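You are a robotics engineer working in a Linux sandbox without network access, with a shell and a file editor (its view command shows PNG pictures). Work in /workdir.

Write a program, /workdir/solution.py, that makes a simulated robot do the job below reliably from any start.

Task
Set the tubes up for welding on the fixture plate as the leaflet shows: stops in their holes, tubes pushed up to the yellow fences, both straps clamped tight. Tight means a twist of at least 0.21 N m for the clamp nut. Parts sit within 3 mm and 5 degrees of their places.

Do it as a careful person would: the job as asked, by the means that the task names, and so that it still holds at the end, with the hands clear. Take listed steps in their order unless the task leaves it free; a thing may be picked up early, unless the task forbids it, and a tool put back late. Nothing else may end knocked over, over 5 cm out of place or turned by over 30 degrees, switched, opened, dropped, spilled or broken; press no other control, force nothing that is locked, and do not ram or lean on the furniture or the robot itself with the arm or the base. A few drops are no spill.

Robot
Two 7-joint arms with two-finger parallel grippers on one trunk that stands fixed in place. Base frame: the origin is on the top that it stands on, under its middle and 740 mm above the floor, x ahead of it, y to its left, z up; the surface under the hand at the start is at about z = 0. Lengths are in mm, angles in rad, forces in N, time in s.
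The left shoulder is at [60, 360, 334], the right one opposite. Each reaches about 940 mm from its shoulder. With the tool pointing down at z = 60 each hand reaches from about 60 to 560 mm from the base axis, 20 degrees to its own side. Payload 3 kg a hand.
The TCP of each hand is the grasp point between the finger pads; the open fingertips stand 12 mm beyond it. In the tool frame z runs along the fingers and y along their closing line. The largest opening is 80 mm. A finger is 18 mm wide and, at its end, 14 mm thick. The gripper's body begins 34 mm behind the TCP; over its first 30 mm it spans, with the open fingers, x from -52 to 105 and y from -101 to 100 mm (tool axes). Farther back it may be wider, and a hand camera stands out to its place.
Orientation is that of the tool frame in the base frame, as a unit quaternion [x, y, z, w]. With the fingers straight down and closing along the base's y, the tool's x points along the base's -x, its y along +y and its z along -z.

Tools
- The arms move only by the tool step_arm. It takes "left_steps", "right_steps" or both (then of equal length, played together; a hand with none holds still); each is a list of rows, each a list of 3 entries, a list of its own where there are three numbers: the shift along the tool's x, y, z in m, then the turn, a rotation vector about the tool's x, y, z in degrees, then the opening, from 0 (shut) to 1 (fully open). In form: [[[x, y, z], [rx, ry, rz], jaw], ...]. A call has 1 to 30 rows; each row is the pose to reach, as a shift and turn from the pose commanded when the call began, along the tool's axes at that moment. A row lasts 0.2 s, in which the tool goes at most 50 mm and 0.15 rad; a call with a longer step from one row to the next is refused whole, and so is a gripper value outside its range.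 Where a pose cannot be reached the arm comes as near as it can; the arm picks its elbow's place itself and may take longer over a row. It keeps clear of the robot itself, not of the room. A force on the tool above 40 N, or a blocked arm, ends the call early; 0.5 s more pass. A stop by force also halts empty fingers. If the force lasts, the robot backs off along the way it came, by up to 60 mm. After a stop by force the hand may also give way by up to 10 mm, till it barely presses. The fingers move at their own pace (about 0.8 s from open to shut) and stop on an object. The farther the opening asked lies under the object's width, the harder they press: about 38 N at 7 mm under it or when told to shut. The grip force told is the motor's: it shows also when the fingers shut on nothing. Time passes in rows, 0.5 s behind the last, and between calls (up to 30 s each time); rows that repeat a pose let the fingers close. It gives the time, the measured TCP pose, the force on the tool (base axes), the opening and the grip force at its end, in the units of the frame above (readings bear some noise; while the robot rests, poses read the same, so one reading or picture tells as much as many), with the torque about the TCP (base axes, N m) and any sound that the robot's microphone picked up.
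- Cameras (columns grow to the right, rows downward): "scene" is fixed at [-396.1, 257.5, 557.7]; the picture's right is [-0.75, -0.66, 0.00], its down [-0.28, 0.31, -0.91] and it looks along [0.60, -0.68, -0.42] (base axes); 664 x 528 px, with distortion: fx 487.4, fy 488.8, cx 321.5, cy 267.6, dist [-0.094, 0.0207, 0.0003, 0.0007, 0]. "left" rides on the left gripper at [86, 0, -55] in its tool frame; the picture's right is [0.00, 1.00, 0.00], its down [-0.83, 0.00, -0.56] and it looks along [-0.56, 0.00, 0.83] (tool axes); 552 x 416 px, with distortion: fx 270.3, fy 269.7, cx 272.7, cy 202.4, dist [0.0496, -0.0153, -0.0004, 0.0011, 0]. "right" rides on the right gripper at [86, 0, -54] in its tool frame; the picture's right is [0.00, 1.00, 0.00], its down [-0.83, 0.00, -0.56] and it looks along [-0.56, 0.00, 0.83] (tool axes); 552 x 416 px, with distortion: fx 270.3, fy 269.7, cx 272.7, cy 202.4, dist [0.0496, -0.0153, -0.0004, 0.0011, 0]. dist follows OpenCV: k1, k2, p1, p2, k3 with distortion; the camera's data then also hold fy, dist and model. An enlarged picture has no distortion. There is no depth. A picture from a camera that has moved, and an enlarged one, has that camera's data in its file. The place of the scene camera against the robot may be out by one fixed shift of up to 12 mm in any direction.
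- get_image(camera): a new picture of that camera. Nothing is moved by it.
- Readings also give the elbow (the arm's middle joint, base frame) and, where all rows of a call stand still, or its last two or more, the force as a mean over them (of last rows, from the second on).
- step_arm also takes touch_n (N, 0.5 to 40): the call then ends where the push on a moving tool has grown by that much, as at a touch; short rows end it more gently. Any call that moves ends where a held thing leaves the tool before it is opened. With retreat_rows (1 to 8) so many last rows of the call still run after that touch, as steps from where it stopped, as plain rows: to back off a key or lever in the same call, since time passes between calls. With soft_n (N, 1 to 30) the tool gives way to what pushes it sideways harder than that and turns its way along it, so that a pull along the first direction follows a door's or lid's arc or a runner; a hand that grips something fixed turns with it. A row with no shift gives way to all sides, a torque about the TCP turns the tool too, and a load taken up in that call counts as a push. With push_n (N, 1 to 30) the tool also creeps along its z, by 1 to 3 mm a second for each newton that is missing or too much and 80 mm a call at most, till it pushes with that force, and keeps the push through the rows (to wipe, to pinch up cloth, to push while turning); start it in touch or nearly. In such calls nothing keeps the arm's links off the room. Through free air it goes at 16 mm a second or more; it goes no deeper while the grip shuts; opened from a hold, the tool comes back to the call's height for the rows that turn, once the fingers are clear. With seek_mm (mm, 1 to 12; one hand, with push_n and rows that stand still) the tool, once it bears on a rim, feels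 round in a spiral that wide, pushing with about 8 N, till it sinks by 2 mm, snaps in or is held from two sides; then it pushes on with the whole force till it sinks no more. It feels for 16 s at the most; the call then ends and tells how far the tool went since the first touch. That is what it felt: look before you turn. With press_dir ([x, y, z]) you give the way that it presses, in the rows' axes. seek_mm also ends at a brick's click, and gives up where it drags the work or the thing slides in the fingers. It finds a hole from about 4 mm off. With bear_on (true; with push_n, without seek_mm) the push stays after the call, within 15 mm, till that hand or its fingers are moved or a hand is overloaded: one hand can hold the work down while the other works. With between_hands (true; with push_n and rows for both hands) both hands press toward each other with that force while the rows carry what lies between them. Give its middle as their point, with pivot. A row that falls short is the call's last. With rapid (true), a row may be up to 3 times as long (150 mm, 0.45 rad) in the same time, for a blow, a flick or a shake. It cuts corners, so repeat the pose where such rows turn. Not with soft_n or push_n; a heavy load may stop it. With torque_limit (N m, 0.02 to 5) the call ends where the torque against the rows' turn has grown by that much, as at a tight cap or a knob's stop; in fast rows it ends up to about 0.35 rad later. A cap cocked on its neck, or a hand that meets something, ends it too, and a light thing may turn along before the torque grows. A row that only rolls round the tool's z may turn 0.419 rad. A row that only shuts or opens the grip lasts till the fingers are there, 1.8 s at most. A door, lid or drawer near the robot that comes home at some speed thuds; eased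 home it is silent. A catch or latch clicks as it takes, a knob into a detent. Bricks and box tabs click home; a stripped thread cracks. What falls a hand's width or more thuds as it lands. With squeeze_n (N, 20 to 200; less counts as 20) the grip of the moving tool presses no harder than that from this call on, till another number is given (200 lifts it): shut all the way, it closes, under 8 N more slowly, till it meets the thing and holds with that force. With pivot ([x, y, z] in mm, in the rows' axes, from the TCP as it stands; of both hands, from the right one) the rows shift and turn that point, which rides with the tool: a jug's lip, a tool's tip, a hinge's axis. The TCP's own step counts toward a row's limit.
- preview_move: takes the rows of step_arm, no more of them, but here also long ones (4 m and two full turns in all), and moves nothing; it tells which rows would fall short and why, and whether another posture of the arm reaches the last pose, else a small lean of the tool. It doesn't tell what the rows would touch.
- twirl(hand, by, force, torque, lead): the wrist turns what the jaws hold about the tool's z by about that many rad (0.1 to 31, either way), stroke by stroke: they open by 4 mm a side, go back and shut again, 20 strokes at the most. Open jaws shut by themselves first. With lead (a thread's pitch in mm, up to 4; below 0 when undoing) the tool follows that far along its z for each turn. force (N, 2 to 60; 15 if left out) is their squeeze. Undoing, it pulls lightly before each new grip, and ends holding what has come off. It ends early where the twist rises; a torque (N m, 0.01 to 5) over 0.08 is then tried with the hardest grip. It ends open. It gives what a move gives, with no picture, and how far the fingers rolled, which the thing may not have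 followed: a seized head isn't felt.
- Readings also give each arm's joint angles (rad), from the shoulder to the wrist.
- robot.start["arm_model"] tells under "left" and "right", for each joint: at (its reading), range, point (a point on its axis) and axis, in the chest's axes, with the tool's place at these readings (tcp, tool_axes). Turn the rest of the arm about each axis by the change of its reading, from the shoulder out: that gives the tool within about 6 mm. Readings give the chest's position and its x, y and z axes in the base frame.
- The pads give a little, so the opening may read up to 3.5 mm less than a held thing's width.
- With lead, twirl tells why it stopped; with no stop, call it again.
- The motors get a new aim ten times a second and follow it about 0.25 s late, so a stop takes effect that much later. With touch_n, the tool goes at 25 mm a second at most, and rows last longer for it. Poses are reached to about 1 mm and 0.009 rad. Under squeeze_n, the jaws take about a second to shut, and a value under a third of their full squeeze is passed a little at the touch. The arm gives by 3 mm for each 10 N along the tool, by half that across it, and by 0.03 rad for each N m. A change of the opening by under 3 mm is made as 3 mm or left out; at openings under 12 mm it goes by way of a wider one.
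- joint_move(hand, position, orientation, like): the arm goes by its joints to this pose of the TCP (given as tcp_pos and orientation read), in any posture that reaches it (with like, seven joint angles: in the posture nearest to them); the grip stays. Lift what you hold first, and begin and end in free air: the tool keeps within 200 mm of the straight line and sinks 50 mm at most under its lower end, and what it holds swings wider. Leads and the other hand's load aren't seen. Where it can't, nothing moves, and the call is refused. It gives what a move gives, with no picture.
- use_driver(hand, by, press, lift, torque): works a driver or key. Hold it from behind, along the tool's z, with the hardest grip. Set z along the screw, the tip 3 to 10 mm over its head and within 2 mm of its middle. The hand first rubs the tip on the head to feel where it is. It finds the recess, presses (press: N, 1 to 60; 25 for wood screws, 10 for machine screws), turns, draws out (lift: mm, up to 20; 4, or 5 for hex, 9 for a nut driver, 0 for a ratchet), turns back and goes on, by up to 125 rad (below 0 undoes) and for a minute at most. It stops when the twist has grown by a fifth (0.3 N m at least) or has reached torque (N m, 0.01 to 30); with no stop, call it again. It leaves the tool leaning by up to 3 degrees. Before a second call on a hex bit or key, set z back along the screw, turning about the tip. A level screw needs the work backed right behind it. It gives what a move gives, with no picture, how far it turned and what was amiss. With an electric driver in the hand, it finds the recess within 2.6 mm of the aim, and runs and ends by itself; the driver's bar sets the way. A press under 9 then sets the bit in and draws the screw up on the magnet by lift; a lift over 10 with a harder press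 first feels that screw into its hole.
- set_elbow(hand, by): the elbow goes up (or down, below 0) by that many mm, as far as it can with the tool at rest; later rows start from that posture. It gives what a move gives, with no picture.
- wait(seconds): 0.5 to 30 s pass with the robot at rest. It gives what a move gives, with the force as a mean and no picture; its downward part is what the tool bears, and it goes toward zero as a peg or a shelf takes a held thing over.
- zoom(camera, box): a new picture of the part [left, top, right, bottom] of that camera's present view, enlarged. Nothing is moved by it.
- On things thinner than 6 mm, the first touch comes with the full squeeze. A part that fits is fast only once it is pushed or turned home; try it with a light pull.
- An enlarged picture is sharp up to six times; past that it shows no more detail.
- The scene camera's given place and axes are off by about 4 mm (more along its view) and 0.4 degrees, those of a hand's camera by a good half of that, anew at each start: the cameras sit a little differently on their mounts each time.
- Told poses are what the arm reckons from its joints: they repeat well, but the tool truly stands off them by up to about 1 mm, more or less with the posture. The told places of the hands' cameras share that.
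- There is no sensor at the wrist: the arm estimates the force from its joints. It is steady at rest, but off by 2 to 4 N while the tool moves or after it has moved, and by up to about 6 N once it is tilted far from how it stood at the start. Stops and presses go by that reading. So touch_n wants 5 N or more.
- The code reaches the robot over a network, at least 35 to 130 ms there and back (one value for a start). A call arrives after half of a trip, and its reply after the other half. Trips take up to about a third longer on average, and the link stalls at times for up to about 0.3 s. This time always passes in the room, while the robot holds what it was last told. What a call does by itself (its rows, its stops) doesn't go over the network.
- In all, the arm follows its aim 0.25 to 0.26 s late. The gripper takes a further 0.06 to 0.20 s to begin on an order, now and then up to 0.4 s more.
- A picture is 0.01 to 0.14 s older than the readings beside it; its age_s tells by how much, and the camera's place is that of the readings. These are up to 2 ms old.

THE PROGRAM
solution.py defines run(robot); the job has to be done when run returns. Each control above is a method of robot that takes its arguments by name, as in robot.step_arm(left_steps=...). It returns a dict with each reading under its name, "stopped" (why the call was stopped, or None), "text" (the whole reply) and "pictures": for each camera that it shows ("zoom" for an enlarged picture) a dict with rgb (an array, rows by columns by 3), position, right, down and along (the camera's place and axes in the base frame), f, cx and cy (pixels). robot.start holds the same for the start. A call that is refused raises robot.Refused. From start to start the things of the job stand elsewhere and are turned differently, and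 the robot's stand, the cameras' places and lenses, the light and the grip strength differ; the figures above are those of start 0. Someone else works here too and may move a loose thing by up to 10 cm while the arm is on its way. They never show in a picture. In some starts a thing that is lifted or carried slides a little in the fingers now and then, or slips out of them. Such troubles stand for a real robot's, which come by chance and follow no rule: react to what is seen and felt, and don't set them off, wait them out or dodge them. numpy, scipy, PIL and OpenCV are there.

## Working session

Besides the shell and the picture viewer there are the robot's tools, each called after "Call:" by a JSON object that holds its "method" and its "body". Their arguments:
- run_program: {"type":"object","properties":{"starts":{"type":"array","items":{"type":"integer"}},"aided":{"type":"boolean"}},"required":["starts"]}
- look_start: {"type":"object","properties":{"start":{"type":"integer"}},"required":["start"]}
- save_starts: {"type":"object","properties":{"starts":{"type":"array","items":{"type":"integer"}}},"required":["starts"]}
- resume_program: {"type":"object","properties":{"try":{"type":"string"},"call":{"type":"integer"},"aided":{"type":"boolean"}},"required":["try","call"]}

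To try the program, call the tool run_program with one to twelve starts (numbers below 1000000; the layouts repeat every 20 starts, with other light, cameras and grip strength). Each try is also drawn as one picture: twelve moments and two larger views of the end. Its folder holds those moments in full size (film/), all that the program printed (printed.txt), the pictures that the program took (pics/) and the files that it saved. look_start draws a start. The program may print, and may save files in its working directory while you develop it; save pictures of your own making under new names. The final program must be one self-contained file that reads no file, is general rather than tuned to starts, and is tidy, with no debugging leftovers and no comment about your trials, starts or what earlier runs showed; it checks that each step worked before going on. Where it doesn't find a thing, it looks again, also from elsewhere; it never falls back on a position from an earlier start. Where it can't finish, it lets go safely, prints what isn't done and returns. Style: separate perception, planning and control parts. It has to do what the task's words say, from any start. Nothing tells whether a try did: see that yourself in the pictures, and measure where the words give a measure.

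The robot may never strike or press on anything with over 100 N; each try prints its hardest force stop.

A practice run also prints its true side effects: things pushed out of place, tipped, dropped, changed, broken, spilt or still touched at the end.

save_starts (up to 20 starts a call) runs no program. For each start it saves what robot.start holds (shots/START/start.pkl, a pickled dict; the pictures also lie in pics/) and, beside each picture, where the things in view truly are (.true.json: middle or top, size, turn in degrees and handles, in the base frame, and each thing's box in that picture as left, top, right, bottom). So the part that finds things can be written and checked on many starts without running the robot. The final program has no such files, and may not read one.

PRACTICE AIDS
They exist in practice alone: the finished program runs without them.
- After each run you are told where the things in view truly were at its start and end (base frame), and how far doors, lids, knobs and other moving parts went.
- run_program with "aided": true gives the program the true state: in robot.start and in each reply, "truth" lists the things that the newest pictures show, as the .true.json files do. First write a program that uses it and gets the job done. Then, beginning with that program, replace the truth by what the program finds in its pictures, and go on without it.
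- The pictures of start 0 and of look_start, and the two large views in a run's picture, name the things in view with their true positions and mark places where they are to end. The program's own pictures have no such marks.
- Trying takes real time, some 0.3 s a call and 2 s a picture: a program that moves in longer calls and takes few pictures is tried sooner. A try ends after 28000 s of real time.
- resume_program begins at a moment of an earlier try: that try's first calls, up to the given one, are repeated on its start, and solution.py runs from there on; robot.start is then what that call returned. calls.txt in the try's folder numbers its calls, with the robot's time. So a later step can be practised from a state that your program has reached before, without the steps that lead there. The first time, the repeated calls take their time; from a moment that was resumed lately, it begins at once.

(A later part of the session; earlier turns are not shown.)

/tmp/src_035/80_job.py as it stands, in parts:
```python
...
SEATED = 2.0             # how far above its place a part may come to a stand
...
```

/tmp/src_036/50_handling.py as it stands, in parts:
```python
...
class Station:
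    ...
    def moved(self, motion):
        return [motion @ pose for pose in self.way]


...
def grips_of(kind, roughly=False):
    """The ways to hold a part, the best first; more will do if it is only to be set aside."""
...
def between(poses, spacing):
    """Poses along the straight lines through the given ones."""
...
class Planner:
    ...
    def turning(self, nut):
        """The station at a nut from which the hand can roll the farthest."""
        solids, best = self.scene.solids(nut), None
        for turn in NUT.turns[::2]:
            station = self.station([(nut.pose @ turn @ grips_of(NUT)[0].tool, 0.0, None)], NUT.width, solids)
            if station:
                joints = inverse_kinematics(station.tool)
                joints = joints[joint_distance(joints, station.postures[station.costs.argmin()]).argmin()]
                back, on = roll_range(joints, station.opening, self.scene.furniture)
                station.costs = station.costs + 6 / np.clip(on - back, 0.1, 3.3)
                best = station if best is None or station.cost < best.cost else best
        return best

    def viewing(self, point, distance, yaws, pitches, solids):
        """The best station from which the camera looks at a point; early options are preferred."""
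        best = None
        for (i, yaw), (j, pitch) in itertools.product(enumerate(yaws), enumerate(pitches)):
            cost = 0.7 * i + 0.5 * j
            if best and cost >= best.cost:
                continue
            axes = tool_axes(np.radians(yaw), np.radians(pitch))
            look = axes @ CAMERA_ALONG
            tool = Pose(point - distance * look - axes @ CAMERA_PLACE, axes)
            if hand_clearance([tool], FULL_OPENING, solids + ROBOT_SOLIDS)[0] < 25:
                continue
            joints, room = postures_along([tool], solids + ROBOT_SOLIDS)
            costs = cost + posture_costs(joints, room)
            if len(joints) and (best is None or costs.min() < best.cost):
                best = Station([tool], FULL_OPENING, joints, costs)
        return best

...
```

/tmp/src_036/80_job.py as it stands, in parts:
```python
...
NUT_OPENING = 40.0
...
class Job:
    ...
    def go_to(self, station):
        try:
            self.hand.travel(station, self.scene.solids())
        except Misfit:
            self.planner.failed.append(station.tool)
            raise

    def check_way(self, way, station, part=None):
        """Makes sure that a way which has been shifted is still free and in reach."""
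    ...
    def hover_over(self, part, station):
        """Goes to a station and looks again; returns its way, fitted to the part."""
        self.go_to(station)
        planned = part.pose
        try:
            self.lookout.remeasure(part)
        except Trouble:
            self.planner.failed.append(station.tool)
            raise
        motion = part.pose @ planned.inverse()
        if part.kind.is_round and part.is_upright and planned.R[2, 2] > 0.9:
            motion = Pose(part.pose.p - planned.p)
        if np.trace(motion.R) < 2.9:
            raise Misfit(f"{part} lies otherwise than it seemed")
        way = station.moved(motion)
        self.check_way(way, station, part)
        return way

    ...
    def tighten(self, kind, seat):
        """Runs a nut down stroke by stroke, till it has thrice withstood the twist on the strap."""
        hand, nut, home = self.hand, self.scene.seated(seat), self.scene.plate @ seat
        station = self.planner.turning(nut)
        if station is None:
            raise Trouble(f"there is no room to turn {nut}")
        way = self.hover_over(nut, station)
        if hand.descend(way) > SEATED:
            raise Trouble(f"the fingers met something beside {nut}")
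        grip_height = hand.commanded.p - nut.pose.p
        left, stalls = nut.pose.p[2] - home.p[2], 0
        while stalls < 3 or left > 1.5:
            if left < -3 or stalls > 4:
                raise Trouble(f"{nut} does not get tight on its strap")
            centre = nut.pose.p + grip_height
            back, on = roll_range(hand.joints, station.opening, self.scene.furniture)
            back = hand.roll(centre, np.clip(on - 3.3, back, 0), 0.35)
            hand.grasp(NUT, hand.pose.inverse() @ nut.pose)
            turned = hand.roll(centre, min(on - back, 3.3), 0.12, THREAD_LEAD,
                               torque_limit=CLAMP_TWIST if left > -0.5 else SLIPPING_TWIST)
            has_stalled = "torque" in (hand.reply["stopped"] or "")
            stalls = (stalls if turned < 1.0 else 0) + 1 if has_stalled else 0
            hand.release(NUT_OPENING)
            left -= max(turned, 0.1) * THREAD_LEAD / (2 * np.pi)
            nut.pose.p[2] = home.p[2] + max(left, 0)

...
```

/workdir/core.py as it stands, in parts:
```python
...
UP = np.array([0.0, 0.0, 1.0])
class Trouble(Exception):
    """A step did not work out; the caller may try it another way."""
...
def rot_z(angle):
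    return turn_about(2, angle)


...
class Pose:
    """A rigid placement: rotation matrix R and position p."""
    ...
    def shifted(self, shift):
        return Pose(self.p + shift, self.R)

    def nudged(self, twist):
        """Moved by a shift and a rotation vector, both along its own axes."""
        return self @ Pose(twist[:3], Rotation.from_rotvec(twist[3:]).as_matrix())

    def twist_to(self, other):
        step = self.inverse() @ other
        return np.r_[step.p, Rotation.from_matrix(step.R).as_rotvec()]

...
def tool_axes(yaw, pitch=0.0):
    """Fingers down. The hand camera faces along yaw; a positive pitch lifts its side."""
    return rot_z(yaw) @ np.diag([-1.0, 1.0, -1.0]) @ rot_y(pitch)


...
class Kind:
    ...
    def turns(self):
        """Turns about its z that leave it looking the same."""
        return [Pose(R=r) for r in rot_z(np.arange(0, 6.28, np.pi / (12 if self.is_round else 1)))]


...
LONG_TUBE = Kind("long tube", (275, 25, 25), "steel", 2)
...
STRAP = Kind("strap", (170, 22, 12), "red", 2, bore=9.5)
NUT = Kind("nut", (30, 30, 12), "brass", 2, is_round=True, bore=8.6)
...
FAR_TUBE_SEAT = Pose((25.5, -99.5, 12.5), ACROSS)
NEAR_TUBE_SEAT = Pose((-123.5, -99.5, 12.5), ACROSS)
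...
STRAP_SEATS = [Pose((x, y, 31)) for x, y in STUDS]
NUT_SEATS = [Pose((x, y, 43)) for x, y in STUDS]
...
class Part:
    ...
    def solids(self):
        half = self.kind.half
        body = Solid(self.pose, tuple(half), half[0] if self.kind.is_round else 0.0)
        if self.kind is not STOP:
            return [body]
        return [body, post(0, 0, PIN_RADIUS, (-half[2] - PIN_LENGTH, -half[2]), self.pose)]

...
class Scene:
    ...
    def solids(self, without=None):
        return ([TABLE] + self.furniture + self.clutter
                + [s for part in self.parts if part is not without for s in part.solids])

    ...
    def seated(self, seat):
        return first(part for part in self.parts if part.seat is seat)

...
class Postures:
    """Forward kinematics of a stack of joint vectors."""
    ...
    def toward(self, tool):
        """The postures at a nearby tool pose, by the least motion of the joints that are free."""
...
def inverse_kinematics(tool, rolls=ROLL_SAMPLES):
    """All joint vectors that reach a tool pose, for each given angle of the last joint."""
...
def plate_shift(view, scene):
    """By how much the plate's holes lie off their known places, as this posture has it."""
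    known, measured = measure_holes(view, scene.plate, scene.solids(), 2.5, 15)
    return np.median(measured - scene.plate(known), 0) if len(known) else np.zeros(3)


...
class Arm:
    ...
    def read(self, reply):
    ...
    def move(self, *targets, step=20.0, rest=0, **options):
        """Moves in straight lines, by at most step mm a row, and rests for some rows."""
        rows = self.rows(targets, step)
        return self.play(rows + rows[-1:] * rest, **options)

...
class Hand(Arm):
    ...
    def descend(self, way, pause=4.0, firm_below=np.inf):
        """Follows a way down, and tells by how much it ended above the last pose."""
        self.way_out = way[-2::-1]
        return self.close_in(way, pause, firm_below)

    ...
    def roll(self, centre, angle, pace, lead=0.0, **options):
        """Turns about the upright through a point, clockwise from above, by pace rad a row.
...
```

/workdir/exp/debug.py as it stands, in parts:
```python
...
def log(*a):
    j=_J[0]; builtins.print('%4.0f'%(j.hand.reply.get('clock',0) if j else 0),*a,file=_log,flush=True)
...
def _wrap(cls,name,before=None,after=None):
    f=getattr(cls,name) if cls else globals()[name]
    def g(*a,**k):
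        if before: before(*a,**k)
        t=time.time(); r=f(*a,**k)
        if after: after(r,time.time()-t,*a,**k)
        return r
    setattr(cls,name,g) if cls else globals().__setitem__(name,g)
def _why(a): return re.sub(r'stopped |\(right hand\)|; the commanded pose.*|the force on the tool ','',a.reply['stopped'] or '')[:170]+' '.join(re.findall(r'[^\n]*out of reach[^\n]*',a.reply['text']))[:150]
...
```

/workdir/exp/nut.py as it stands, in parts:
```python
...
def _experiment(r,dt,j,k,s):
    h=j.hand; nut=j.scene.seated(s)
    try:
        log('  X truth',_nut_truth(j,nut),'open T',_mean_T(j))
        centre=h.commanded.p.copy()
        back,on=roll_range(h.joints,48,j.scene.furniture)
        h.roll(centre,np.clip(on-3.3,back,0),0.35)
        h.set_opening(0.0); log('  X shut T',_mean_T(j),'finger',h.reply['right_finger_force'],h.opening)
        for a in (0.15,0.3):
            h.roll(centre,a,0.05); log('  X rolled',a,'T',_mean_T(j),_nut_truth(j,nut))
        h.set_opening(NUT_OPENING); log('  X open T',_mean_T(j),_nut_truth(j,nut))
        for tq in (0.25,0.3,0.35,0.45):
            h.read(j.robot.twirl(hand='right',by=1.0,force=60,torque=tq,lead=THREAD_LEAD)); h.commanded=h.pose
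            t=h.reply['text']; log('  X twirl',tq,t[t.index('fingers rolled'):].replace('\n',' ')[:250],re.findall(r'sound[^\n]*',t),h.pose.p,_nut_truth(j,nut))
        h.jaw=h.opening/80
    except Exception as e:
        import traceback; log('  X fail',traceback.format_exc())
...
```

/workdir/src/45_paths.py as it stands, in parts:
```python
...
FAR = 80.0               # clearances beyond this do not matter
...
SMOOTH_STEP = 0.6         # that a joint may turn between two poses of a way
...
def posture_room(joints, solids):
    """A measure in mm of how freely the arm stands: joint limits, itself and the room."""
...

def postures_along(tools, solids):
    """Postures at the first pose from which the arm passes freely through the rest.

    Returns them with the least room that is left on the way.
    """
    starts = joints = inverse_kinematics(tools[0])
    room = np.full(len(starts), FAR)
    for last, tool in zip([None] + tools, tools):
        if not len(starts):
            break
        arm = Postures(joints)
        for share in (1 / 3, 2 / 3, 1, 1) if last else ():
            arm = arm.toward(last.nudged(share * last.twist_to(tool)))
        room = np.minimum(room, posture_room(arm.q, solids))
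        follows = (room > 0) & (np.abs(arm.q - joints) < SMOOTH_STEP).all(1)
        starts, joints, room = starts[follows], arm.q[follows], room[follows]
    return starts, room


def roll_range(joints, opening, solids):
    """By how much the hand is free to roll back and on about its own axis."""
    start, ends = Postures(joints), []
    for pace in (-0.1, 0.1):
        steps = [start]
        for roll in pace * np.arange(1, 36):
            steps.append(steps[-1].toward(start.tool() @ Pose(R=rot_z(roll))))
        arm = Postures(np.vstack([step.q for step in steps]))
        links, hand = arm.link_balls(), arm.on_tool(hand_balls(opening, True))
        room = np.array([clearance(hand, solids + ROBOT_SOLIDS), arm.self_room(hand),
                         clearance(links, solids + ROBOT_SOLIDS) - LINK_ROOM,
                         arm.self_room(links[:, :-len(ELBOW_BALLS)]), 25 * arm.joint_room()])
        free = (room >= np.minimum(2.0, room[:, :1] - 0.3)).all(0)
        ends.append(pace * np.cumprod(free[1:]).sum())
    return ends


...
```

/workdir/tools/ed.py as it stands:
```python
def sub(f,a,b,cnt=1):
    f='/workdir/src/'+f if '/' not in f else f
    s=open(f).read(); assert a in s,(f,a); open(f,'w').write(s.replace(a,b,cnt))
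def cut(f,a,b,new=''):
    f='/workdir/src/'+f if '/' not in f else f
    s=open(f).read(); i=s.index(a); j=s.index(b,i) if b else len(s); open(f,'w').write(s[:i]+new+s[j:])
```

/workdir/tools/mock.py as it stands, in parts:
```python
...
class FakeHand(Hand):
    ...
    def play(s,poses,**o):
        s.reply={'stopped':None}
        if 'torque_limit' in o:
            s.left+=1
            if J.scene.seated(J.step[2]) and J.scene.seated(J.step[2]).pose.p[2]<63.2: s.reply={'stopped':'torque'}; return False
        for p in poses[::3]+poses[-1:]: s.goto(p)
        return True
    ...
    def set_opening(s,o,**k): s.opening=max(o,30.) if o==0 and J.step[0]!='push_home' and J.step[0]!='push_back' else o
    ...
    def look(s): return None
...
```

```bash
cd /workdir && export OMP_NUM_THREADS=1; cat > /tmp/e.py <<'EOF'
exec(open('tools/ed.py').read())
f='src/45_paths.py'
cut(f,'def postures_along','def roll_range','''def follow(joints, last, tool):
    """The postures that come of the given ones as the tool goes straight from pose to pose."""
    arm = Postures(joints)
    for share in (1 / 3, 2 / 3, 1, 1):
        arm = arm.toward(last.nudged(share * last.twist_to(tool)))
    return arm.q


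def postures_along(tools, solids):
    """Postures at the first pose from which the arm passes freely through the rest.

    Returns them with the least room that is left on the way.
    """
    starts = joints = inverse_kinematics(tools[0])
    room = np.full(len(starts), FAR)
    for last, tool in zip([None] + tools, tools):
        if not len(starts):
            break
        reached = follow(joints, last, tool) if last else joints
        room = np.minimum(room, posture_room(reached, solids))
        follows = (room > 0) & (np.abs(reached - joints) < SMOOTH_STEP).all(1)
        starts, joints, room = starts[follows], reached[follows], room[follows]
    return starts, room


''')
cut('src/50_handling.py','        solids, best = self.scene.solids(nut), None','    def viewing','''        solids, found = self.scene.solids(nut), []
        for turn in NUT.turns[::2]:
            tool = nut.pose @ turn @ grips_of(NUT)[0].tool
            station = self.station([(tool, 0.0, None)], NUT.width, solids)
            if station:
                few, way = np.argsort(station.costs)[:4], between(station.way, 30)
                joints = station.postures[few]
                for last, tool in zip(way, way[1:]):
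                    joints = follow(joints, last, tool)
                spans = [np.ptp(roll_range(q, station.opening, self.scene.furniture)) for q in joints]
                found.append(replace(station, postures=station.postures[few],
                                     costs=station.costs[few] + 6 / np.clip(spans, 0.1, 3.3)))
        return min(found, key=lambda station: station.cost, default=None)

''')
sub('src/80_job.py','''        way = self.hover_over(nut, station)
        if hand.descend(way) > SEATED:
            raise Trouble(f"the fingers met something beside {nut}")
''','''        self.go_to(station)
        way = station.moved(Pose(plate_shift(hand.look(), self.scene)))
        self.check_way(way, station, nut)
        if hand.descend(way) > SEATED:
            self.planner.failed.append(way[-1])
            raise Trouble(f"the fingers met something beside {nut}")
''')
EOF
python3 /tmp/e.py; cat > exp/nut2.py <<'EOF'

STEPS=[("put_in", LONG_TUBE, FAR_TUBE_SEAT),("put_in", LONG_TUBE, NEAR_TUBE_SEAT),("put_in", STRAP, STRAP_SEATS[1]),("put_in", NUT, NUT_SEATS[1]),("tighten", NUT, NUT_SEATS[1])]
def _yaw(j,nut):
    r=j.robot.get_image(camera='right')
    t=r.get('truth') or []
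    if isinstance(t,dict): t=t.get('things') or sum([v if isinstance(v,list) else v.get('things',[]) for v in t.values()],[])
    c=[x for x in t if 'nut' in x['name'] and np.linalg.norm(np.array(x['centre'][:2])-nut.pose.p[:2])<10]
    return c and c[0]['yaw']
def _experiment(r,dt,j,k,s):
    h=j.hand; nut=j.scene.seated(s); centre=np.r_[nut.pose.p[:2],nut.pose.p[2]+8.5]
    def rr(): return roll_range(h.joints,48,j.scene.furniture)
    def stroke(a,F,pace,off=(0,0,0),hold=False,side=None,**o):
        back,on=rr()
        h.roll(centre+off,np.clip(on-a-0.1,back,0) if a>0 else np.clip(back-a+0.1,0,on),0.35)
        h.move(Pose(centre+off,h.commanded.R),rest=1)
        h.set_opening(0.0,squeeze_n=F); h.set_opening(0.0); f=h.reply['right_finger_force']
        st=h.commanded
        if side is not None: st=st.nudged(side); h.play([st]*2)
        rows=[Pose(centre)@Pose(R=rot_z(-t))@Pose(-centre)@st for t in np.linspace(0,a,int(abs(a)/pace)+2)[1:] for _ in range(2 if hold else 1)]
        h.play(rows+rows[-1:],**o); why=_why(h)[:40]+''.join(re.findall(r'[^\n]*(?:sound|crack)[^\n]*',h.reply['text']))
        h.set_opening(NUT_OPENING)
        h.move(Pose(centre,tool_axes(h.commanded.yaw+np.pi)))
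        return '%s(%.0fN%s)'%(_yaw(j,nut),f,why)
    def undo(): log('  X undo',stroke(-1.0,200,0.12))
    try:
        log('  X start',_yaw(j,nut),rr())
        undo(); log('  X steps of 0.15 at 20N',*[stroke(0.15,20,0.05) for _ in range(9)])
        log('  X slow',*[stroke(0.8,F,0.03) for F in (20,20,25,30,200,200)])
        for name,n,kw in (('0.12',4,dict(pace=0.12)),('0.41',4,dict(pace=0.41)),('jerk',3,dict(pace=0.41,hold=True)),('high',2,dict(pace=0.12,off=(0,0,5))),
                          ('side y',2,dict(pace=0.12,side=np.array([0,2.5,0,0,0,0]))),('tilt x',2,dict(pace=0.12,side=np.array([0,0,0,0.04,0,0]))),('rapid',3,dict(pace=0.9,rapid=True))):
            undo()
            try: log('  X',name,*[stroke(2.4,20,**kw) for _ in range(n)])
            except j.robot.Refused as e: log('  X refused',name,str(e)[:200]); h.set_opening(NUT_OPENING)
        log('  X full',*[stroke(2.4,200,p) for p in (0.12,0.12,0.41,0.41)])
        undo()
        for kw in (dict(force=3),dict(force=15),dict(force=15,torque=0.15),dict(force=15,torque=0.22),dict(force=15,torque=0.3),dict(force=60,torque=0.6)):
            h.read(j.robot.twirl(hand='right',by=2.0,**kw)); h.commanded=h.pose; h.jaw=h.opening/80
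            t=h.reply['text']; log('  X twirl',kw,t[t.index('fingers rolled'):].replace('\n',' ')[:150],_yaw(j,nut))
            h.move(Pose(centre,tool_axes(h.commanded.yaw+np.pi)))
        for F in (20,200):
            h.set_opening(NUT_OPENING); h.move(Pose(centre,tool_axes(h.commanded.yaw+np.pi)),rest=3); f0=h.force[2]
            h.set_opening(0.0,squeeze_n=F); h.set_opening(0.0); out=[]
            for k in range(8):
                h.move(h.commanded.shifted(1.2*UP),rest=2); out.append('%.1f/%.1f'%(h.force[2]-f0,h.pose.p[2]-centre[2]))
                if h.reply['stopped']: break
            log('  X pull',h.reply['right_finger_force'],*out)
            h.move(Pose(centre,h.commanded.R),step=2,touch_n=10)
        h.set_opening(NUT_OPENING)
    except Exception as e:
        import traceback; log('  X fail',traceback.format_exc())
_wrap(Job,'tighten',after=_experiment)
EOF
./build.sh exp/debug.py exp/nut2.py; timeout 500 python3 tools/mock.py 18 | tail -3
```

```text
18 OK 40s stL p0>p0 c7; aside:stop; stL p54>p-36 c4; shove o0 (219,-630,39 y-90 p0) c0.6; shove o0 (255,-246,41 y-90 p-15) c3.7; shove o0 (262,-490,39 y89 p0) c2.1; shove o0 (236,-246,41 y-90 p-15) c1.5; shove o0 (228,-482,41 y-90 p15) c1.6; drag:short 37; drag:strap 80; strokes17; strokes36
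```

Call:
{"method": "run_program", "body": {"starts": [0,93,99], "aided": true}}

```text
start 0: the program ran to its end; ended at 953 s after 538 calls; force stops 0; side effects: none; picture: runs/037_start0/film.png
truly, at the start (base frame, mm): long tube middle [454.0, -92.0, 13.0], turned 9.0 degrees; long tube middle [318.0, -186.0, 13.0], turned 1.0 degrees; short tube middle [191.0, -261.0, 13.0], turned -8.0 degrees; short tube middle [404.0, -257.0, 13.0], turned -177.0 degrees; short tube middle [515.0, -806.0, 13.0], turned 179.0 degrees; round stop middle [87.0, -527.0, 17.0], turned -150.0 degrees; round stop middle [168.0, -803.0, 17.0], turned -122.0 degrees; round stop middle [37.0, -731.0, 17.0], turned -91.0 degrees; round stop middle [163.0, -556.0, 17.0], turned -136.0 degrees; round stop middle [93.0, -780.0, 17.0], turned 41.0 degrees; round stop middle [68.0, -592.0, 17.0], turned -51.0 degrees; clamp strap middle [458.0, -704.0, 6.0], turned -85.0 degrees; clamp strap middle [415.0, -752.0, 6.0], turned -92.0 degrees; clamp nut middle [491.0, -436.0, 6.0], turned -119.0 degrees; clamp nut middle [472.0, -543.0, 6.0], turned 152.0 degrees; stop block middle [260.0, -765.0, 9.0], turned -90.0 degrees
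truly, at the end (base frame, mm): long tube middle [369.0, -475.0, 33.0], turned -90.0 degrees; long tube middle [261.0, -475.0, 33.0], turned -90.0 degrees; short tube middle [191.0, -261.0, 13.0], turned -8.0 degrees; short tube middle [404.0, -257.0, 13.0], turned -177.0 degrees; short tube middle [515.0, -806.0, 13.0], turned 179.0 degrees; round stop middle [87.0, -527.0, 17.0], turned -150.0 degrees; round stop middle [168.0, -803.0, 17.0], turned -122.0 degrees; round stop middle [37.0, -731.0, 17.0], turned -91.0 degrees; round stop middle [163.0, -556.0, 17.0], turned -136.0 degrees; round stop middle [93.0, -780.0, 17.0], turned 41.0 degrees; round stop middle [68.0, -592.0, 17.0], turned -51.0 degrees; clamp strap middle [316.0, -515.0, 51.0], turned 90.0 degrees; clamp strap middle [415.0, -752.0, 6.0], turned -92.0 degrees; clamp nut middle [315.0, -515.0, 63.0], turned -151.0 degrees; clamp nut middle [472.0, -543.0, 6.0], turned 152.0 degrees; stop block middle [260.0, -765.0, 9.0], turned -90.0 degrees
The tubes are set up and both straps are clamped.

start 93: the program ran to its end; ended at 962 s after 544 calls; force stops 0; side effects: none; picture: runs/037_start93/film.png
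truly, at the start (base frame, mm): long tube middle [410.0, -93.0, 13.0], turned -177.0 degrees; long tube middle [331.0, -152.0, 13.0], turned 3.0 degrees; short tube middle [210.0, -234.0, 13.0], turned -165.0 degrees; short tube middle [468.0, -215.0, 13.0], turned -178.0 degrees; short tube middle [459.0, -813.0, 13.0], turned 1.0 degrees; round stop middle [164.0, -547.0, 17.0], turned -134.0 degrees; round stop middle [349.0, -833.0, 17.0], turned 28.0 degrees; round stop middle [134.0, -625.0, 17.0], turned -62.0 degrees; round stop middle [497.0, -561.0, 17.0], turned -9.0 degrees; round stop middle [569.0, -852.0, 17.0], turned -17.0 degrees; round stop middle [407.0, -875.0, 17.0], turned -52.0 degrees; clamp strap middle [450.0, -710.0, 6.0], turned -92.0 degrees; clamp strap middle [464.0, -756.0, 6.0], turned -88.0 degrees; clamp nut middle [476.0, -662.0, 6.0], turned 80.0 degrees; clamp nut middle [503.0, -409.0, 6.0], turned 9.0 degrees; stop block middle [260.0, -765.0, 9.0], turned -90.0 degrees
truly, at the end (base frame, mm): long tube middle [261.0, -474.0, 33.0], turned -90.0 degrees; long tube middle [369.0, -474.0, 33.0], turned 90.0 degrees; short tube middle [210.0, -234.0, 13.0], turned -165.0 degrees; short tube middle [468.0, -215.0, 13.0], turned -178.0 degrees; short tube middle [459.0, -813.0, 13.0], turned 1.0 degrees; round stop middle [164.0, -547.0, 17.0], turned -134.0 degrees; round stop middle [349.0, -833.0, 17.0], turned 28.0 degrees; round stop middle [134.0, -625.0, 17.0], turned -62.0 degrees; round stop middle [497.0, -561.0, 17.0], turned -9.0 degrees; round stop middle [569.0, -852.0, 17.0], turned -17.0 degrees; round stop middle [407.0, -875.0, 17.0], turned -52.0 degrees; clamp strap middle [315.0, -515.0, 51.0], turned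 90.0 degrees; clamp strap middle [464.0, -756.0, 6.0], turned -88.0 degrees; clamp nut middle [476.0, -662.0, 6.0], turned 80.0 degrees; clamp nut middle [315.0, -515.0, 63.0], turned -24.0 degrees; stop block middle [260.0, -765.0, 9.0], turned -90.0 degrees
The tubes are set up and both straps are clamped.

start 99: the program ran to its end; ended at 960 s after 550 calls; force stops 0; side effects: none; picture: runs/037_start99/film.png
truly, at the start (base frame, mm): long tube middle [469.0, -81.0, 13.0], turned 0.0 degrees; long tube middle [231.0, -180.0, 13.0], turned -15.0 degrees; short tube middle [293.0, -270.0, 13.0], turned 5.0 degrees; short tube middle [446.0, -225.0, 13.0], turned 8.0 degrees; short tube middle [394.0, -848.0, 13.0], turned 165.0 degrees; round stop middle [270.0, -661.0, 17.0], turned -70.0 degrees; round stop middle [137.0, -619.0, 17.0], turned -23.0 degrees; round stop middle [210.0, -877.0, 17.0], turned -74.0 degrees; round stop middle [143.0, -435.0, 12.0], turned 93.0 degrees; round stop middle [623.0, -782.0, 17.0], turned -128.0 degrees; round stop middle [137.0, -794.0, 17.0], turned -163.0 degrees; clamp strap middle [423.0, -688.0, 6.0], turned -95.0 degrees; clamp strap middle [462.0, -760.0, 6.0], turned -87.0 degrees; clamp nut middle [475.0, -449.0, 6.0], turned -176.0 degrees; clamp nut middle [458.0, -526.0, 6.0], turned 73.0 degrees; stop block middle [260.0, -765.0, 9.0], turned -90.0 degrees
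truly, at the end (base frame, mm): long tube middle [263.0, -479.0, 33.0], turned 91.0 degrees; long tube middle [365.0, -468.0, 33.0], turned -89.0 degrees; short tube middle [293.0, -270.0, 13.0], turned 5.0 degrees; short tube middle [446.0, -225.0, 13.0], turned 8.0 degrees; short tube middle [394.0, -848.0, 13.0], turned 165.0 degrees; round stop middle [270.0, -661.0, 17.0], turned -70.0 degrees; round stop middle [137.0, -619.0, 17.0], turned -23.0 degrees; round stop middle [210.0, -877.0, 17.0], turned -74.0 degrees; round stop middle [143.0, -435.0, 12.0], turned 93.0 degrees; round stop middle [623.0, -782.0, 17.0], turned -128.0 degrees; round stop middle [137.0, -794.0, 17.0], turned -163.0 degrees; clamp strap middle [315.0, -515.0, 26.0], turned 174.0 degrees; clamp strap middle [462.0, -760.0, 6.0], turned -87.0 degrees; clamp nut middle [315.0, -515.0, 63.0], turned 32.0 degrees; stop block middle [260.0, -765.0, 9.0], turned -90.0 degrees; welding leaflet middle [643.0, -481.0, 133.0], turned -88.0 degrees
The tubes are set up and both straps are clamped.
```

```bash
cd /workdir && for s in 0 93 99; do echo "== $s"; grep "  X \|  roll\|tight" runs/037_start$s/log.txt | sed 's/the torque grew by the amount asked//; s/the twist at the wrist/tw/; s/fingers rolled/fr/' | cut -c1-200; done; sed -n '/put_in strap/,/== tighten/p' runs/037_start99/log.txt | cut -c1-200
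```

```text
== 0
 178 == tighten
 322   roll 1.67 of 3.30 [ 314.88 -515.29   70.99] T -0.34 0.42 in row 16 : 
 328   roll 0.39 of 3.30 [ 314.85 -514.95   71.41] T -0.01 0.42 in row 5 : 
 334   roll 0.46 of 3.30 [ 314.55 -514.65   71.21] T 0.22 0.42 in row 6 : 
 335   tight [ 314.55 -514.65   71.21] [-1.94 -0.52  1.76  2.9   1.33  0.52 -0.64]
 335   X start -150.0 [np.float64(-2.0), np.float64(2.6)]
 343   X undo -95.0(38N)
 406   X steps of 0.15 at 20N -104.0(18N) -112.0(19N) -121.0(19N) -129.0(19N) -138.0(19N) -144.0(18N) -144.0(19N) -144.0(18N) -144.0(18N)
 477   X slow -144.0(19N) -144.0(18N) -145.0(22N) -146.0(30Nright hand out of reach, approached as f) -150.0(38N) -150.0(38N)
 485   X undo -93.0(38N)
 536   X 0.12 -143.0(19N) -143.0(18N) -144.0(18N) -144.0(18N)
 544   X undo -90.0(38N)
 583   X 0.41 -144.0(18N) -146.0(18N) -147.0(17N) -149.0(17N)
 591   X undo -93.0(38N)
 622   X jerk -144.0(19N) -144.0(18N) -144.0(18N)
 630   X undo -91.0(38N)
 630   X refused high row 1 steps farther than a row can; nothing moved
 639   X undo -33.0(38N)
 666   X side y -143.0(19N) -143.0(18N)
 674   X undo -90.0(38N)
 701   X tilt x -143.0(18N) -143.0(18N)
 709   X undo -90.0(38N)
 714   X refused rapid row 1 steps farther than a row can; nothing moved
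 757   X full -150.0(38N) -151.0(38N) -152.0(38N) -152.0(38N)
 764   X undo -124.0(38N)
 800   X twirl {'force': 3} fr: 2.007 strokes: 4 -145.0
 829   X twirl {'force': 15} fr: 0.681 strokes: 4 stopped: it turns too hard, or the strokes slip, at about 0.47 N m -146.0
 842   X twirl {'force': 15, 'torque': 0.15} fr: 0.035 strokes: 2 stopped: tw rose to the torque asked for -146.0
 857   X twirl {'force': 15, 'torque': 0.22} fr: 0.297 strokes: 2 stopped: tw rose to the torque asked for -146.0
 883   X twirl {'force': 15, 'torque': 0.3} fr: 2.007 strokes: 3 -147.0
 918   X twirl {'force': 60, 'torque': 0.6} fr: 2.007 strokes: 4 -151.0
 933   X pull 18.5 -2.9/-0.4 -6.5/-0.3 -7.3/0.7 -7.9/1.7 -8.7/3.4 -8.9/4.9 -9.1/5.6 -9.3/7.5
 949   X pull 37.7 -3.8/1.1 -8.0/1.2 -12.1/1.2 -18.5/1.6 -19.2/1.9 -20.3/3.4 -20.5/4.3 -20.4/5.7
== 93
 183 == tighten
 358   roll 0.03 of 3.30 [ 314.52 -515.4    70.26] T 0.02 0.28 in row 2 : 
 362   roll 0.01 of 3.30 [ 314.62 -515.4    70.36] T 0.19 0.28 in row 2 : 
 365   roll 0.01 of 3.30 [ 314.72 -515.4    70.36] T 0.08 0.28 in row 2 : 
 367   tight [ 314.72 -515.4    70.26] [-1.93 -0.57  1.77  2.89  1.37  0.57 -1.3 ]
 367   X start -20.0 [np.float64(-2.5), np.float64(3.3000000000000003)]
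 374   X undo -20.0(21N)
 436   X steps of 0.15 at 20N -20.0(21N) -20.0(21N) -20.0(21N) -20.0(21N) -20.0(22N) -20.0(21N) -20.0(21N) -20.0(21N) -20.0(22N)
 509   X slow -21.0(21N) -21.0(21N) -22.0(21N) -22.0(21N) -23.0(22N) -23.0(22N)
 517   X undo -23.0(21N)
 567   X 0.12 -23.0(21N) -23.0(21N) -24.0(21N) -24.0(21N)
 575   X undo -24.0(21N)
 615   X 0.41 -24.0(21N) -24.0(21N) -24.0(21N) -24.0(21N)
 622   X undo -24.0(21N)
 655   X jerk -24.0(21N) -24.0(22N) -25.0(21N)
 663   X undo -24.0(21N)
 663   X refused high row 1 steps farther than a row can; nothing moved
 672   X undo -24.0(21N)
 699   X side y -24.0(21N) -24.0(21N)
 707   X undo -24.0(21N)
 734   X tilt x -24.0(21N) -25.0(21N)
 742   X undo -24.0(22N)
 747   X refused rapid row 1 steps farther than a row can; nothing moved
 791   X full -24.0(21N) -25.0(21N) -25.0(21N) -25.0(21N)
 799   X undo -25.0(21N)
 833   X twirl {'force': 3} fr: 2.007 strokes: 5 -25.0
 864   X twirl {'force': 15} fr: 2.007 strokes: 5 -25.0
 876   X twirl {'force': 15, 'torque': 0.15} fr: 0.017 strokes: 2 stopped: tw rose to the torque asked for -25.0
 896   X twirl {'force': 15, 'torque': 0.22} fr: 0.017 strokes: 2 stopped: tw rose to the torque asked for -25.0
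 908   X twirl {'force': 15, 'torque': 0.3} fr: 0.017 strokes: 2 stopped: tw rose to the torque asked for -25.0
 926   X twirl {'force': 60, 'torque': 0.6} fr: 2.007 strokes: 2 -25.0
 942   X pull 20.8 -3.3/0.3 -7.7/0.3 -11.4/0.5 -13.0/2.0 -14.7/3.0 -14.6/4.1 -14.5/5.3 -14.9/6.3
 958   X pull 20.7 -3.2/-0.1 -7.6/-0.0 -11.8/0.2 -12.1/1.9 -12.1/3.1 -12.6/4.1 -11.8/5.4 -12.1/6.4
== 99
 187   roll 1.34 of 2.39 [ 315.58 -513.83   77.6 ] T -0.06 0.42 in row 12 : 
 190 == tighten
 208   roll 3.05 of 3.30 [ 315.65 -513.07   77.77] T -0.09 0.42 right hand out of reach, approached as far as the 
 341   roll 0.57 of 3.30 [ 316.63 -513.89   68.69] T -0.11 0.42 in row 6 : 
 346   roll 0.14 of 3.30 [ 315.84 -513.3    70.49] T -0.08 0.42 in row 3 : 
 351   roll 0.07 of 3.30 [ 316.65 -513.27   70.69] T -0.17 0.42 in row 3 : 
 352   tight [ 316.65 -513.27   70.59] [-1.82 -1.    1.75  2.87  1.57  0.98 -1.26]
 352   X start 32.0 [np.float64(-2.3000000000000003), np.float64(3.2)]
 360   X undo 89.0(36N)
 425   X steps of 0.15 at 20N 80.0(17N) 71.0(18N) 63.0(18N) 54.0(18N) 46.0(18N) 38.0(18N) 32.0(18N) 32.0(17N) 32.0(17N)
 500   X slow 32.0(17N) 32.0(17N) 32.0(24N) 32.0(29N) 32.0(36N) 32.0(36N)
 508   X undo 88.0(36N)
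 560   X 0.12 32.0(17N) 32.0(18N) 32.0(17N) 32.0(17N)
 568   X undo 88.0(36N)
 607   X 0.41 32.0(18N) 32.0(18N) 32.0(17N) 32.0(17N)
 616   X undo 88.0(35N)
 649   X jerk 32.0(18N) 32.0(17N) 32.0(18N)
 657   X undo 88.0(36N)
 657   X refused high row 1 steps farther than a row can; nothing moved
 666   X undo 146.0(36N)
 694   X side y 36.0(18N) 32.0(18N)
 703   X undo 89.0(35N)
 730   X tilt x 32.0(18N) 32.0(18N)
 739   X undo 88.0(36N)
 744   X refused rapid row 1 steps farther than a row can; nothing moved
 788   X full 32.0(36N) 32.0(36N) 32.0(36N) 32.0(36N)
 796   X undo 88.0(36N)
 832   X twirl {'force': 3} fr: 1.117 strokes: 5 stopped: it turns too hard, or the strokes slip, at about 0.37 N m 32.0
 863   X twirl {'force': 15} fr: 0.82 strokes: 4 stopped: it turns too hard, or the strokes slip, at about 0.61 N m 32.0
 876   X twirl {'force': 15, 'torque': 0.15} fr: 0.035 strokes: 2 stopped: tw rose to the torque asked for 32.0
 891   X twirl {'force': 15, 'torque': 0.22} fr: 0.035 strokes: 2 stopped: tw rose to the torque asked for 32.0
 905   X twirl {'force': 15, 'torque': 0.3} fr: 0.017 strokes: 2 stopped: tw rose to the torque asked for 32.0
 923   X twirl {'force': 60, 'torque': 0.6} fr: 2.007 strokes: 2 32.0
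 939   X pull 20.3 -3.5/0.1 -7.4/0.1 -10.7/0.3 -11.5/1.9 -11.9/3.2 -11.7/4.3 -14.0/4.8 -14.6/6.2
 955   X pull 35.6 -3.5/-0.2 -11.0/-0.2 -14.9/-0.2 -18.6/-0.2 -22.0/-0.1 -23.4/0.7 -24.0/1.9 -23.8/4.1
 124 == put_in strap [ -50. -150.   31.] ck3
 124 pick the strap at (425, -687) cost 0.0 0.3 0.7 (425,-687,14.1 y-4 p0) -> (316,-513,59.1 y-179 p0) open 38.0 38.0
 130   settle v17 strap m 1.00 s 1.00 d [-0.47  0.39 -0.  ] at [ 424.93 -686.12    6.08] e 1.00
 135   descend gap 0.3 off [0.11 0.05] cmd [ 0.3  -0.15 -0.01] deg 0.37 F [ 0.8 -0.4  1.4] 
 138   picked w 21.6 F [0.7 0.4 0.1]
 147   held v18 m 1.00 s 0.76 d [-0.56  0.02  3.59] deg [0.   0.35 0.13] e 0.88
 147   shift [ 0.08 -0.35]
 153   descend gap 0.8 off [0.11 0.19] cmd [-0.31 -0.14 -0.01] deg 0.30 F [ 0.4 -1.6  2.5] 
 156 == put_in nut [ -50. -150.   43.] ck4
 156 pick the nut at (476, -447) cost 0.0 0.2 1.0 (476,-447,14.1 y0 p0) -> (316,-513,78.8 y-149 p0) open 46.0 46.0
 162   settle v19 nut m 1.00 s 1.00 d [-0.33 -0.17  0.  ] at [ 475.35 -446.79    6.08] e 0.60
 167   descend gap -0.3 off [ 0.25 -0.17] cmd [ 0.35 -0.12  0.03] deg 0.40 F [0.  0.4 1.6] 
 170   picked w 29.1 F [ 0.7 -0.3 -0.9]
 174   held v20 m 1.00 s 0.53 d [0.08 0.35 0.33] deg [ 0.02 -0.06  0.  ] e 0.60
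 174   shift [ 0.17 -0.16]
 179   play False [ 316.05 -513.25   78.98] want [ 316.2  -514.1    78.84] F [-1.2  1.7  1.3] in row 5 : changed by as much as was asked
 180   play True [ 316.05 -513.25   78.98] want [ 316.2  -514.1    78.84] F [-1.2  1.8  1.1] 
 180   descend gap 0.2 off [0.06 0.24] cmd [ 0.2  -0.61  0.07] deg 0.33 F [-1.2  1.8  1.1] 
 187   roll 1.34 of 2.39 [ 315.58 -513.83   77.6 ] T -0.06 0.42 in row 12 : the torque grew by the amount asked
 190 == tighten
```

```bash
cd /workdir; ls runs/037_start99/pics/*right.png | sed -n '19,60p' | awk 'NR<=6 || NR%6==0' | head -12 > /tmp/l; cat /tmp/l | tr '\n' ' '; python3 - <<'EOF'
import cv2,numpy as np
fs=open('/tmp/l').read().split(); ims=[cv2.resize(cv2.imread(f),(368,277),interpolation=cv2.INTER_AREA) for f in fs]; ims+=[ims[0]*0]*(-len(ims)%4)
cv2.imwrite('/workdir/v/t.png',np.vstack([np.hstack(ims[i:i+4]) for i in range(0,len(ims),4)]))
EOF
```

```text
runs/037_start99/pics/106_right.png runs/037_start99/pics/115_right.png runs/037_start99/pics/124_right.png runs/037_start99/pics/135_right.png runs/037_start99/pics/204_right.png runs/037_start99/pics/212_right.png runs/037_start99/pics/256_right.png runs/037_start99/pics/300_right.png runs/037_start99/pics/350_right.png runs/037_start99/pics/399_right.png runs/037_start99/pics/447_right.png runs/037_start99/pics/501_right.png 
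```

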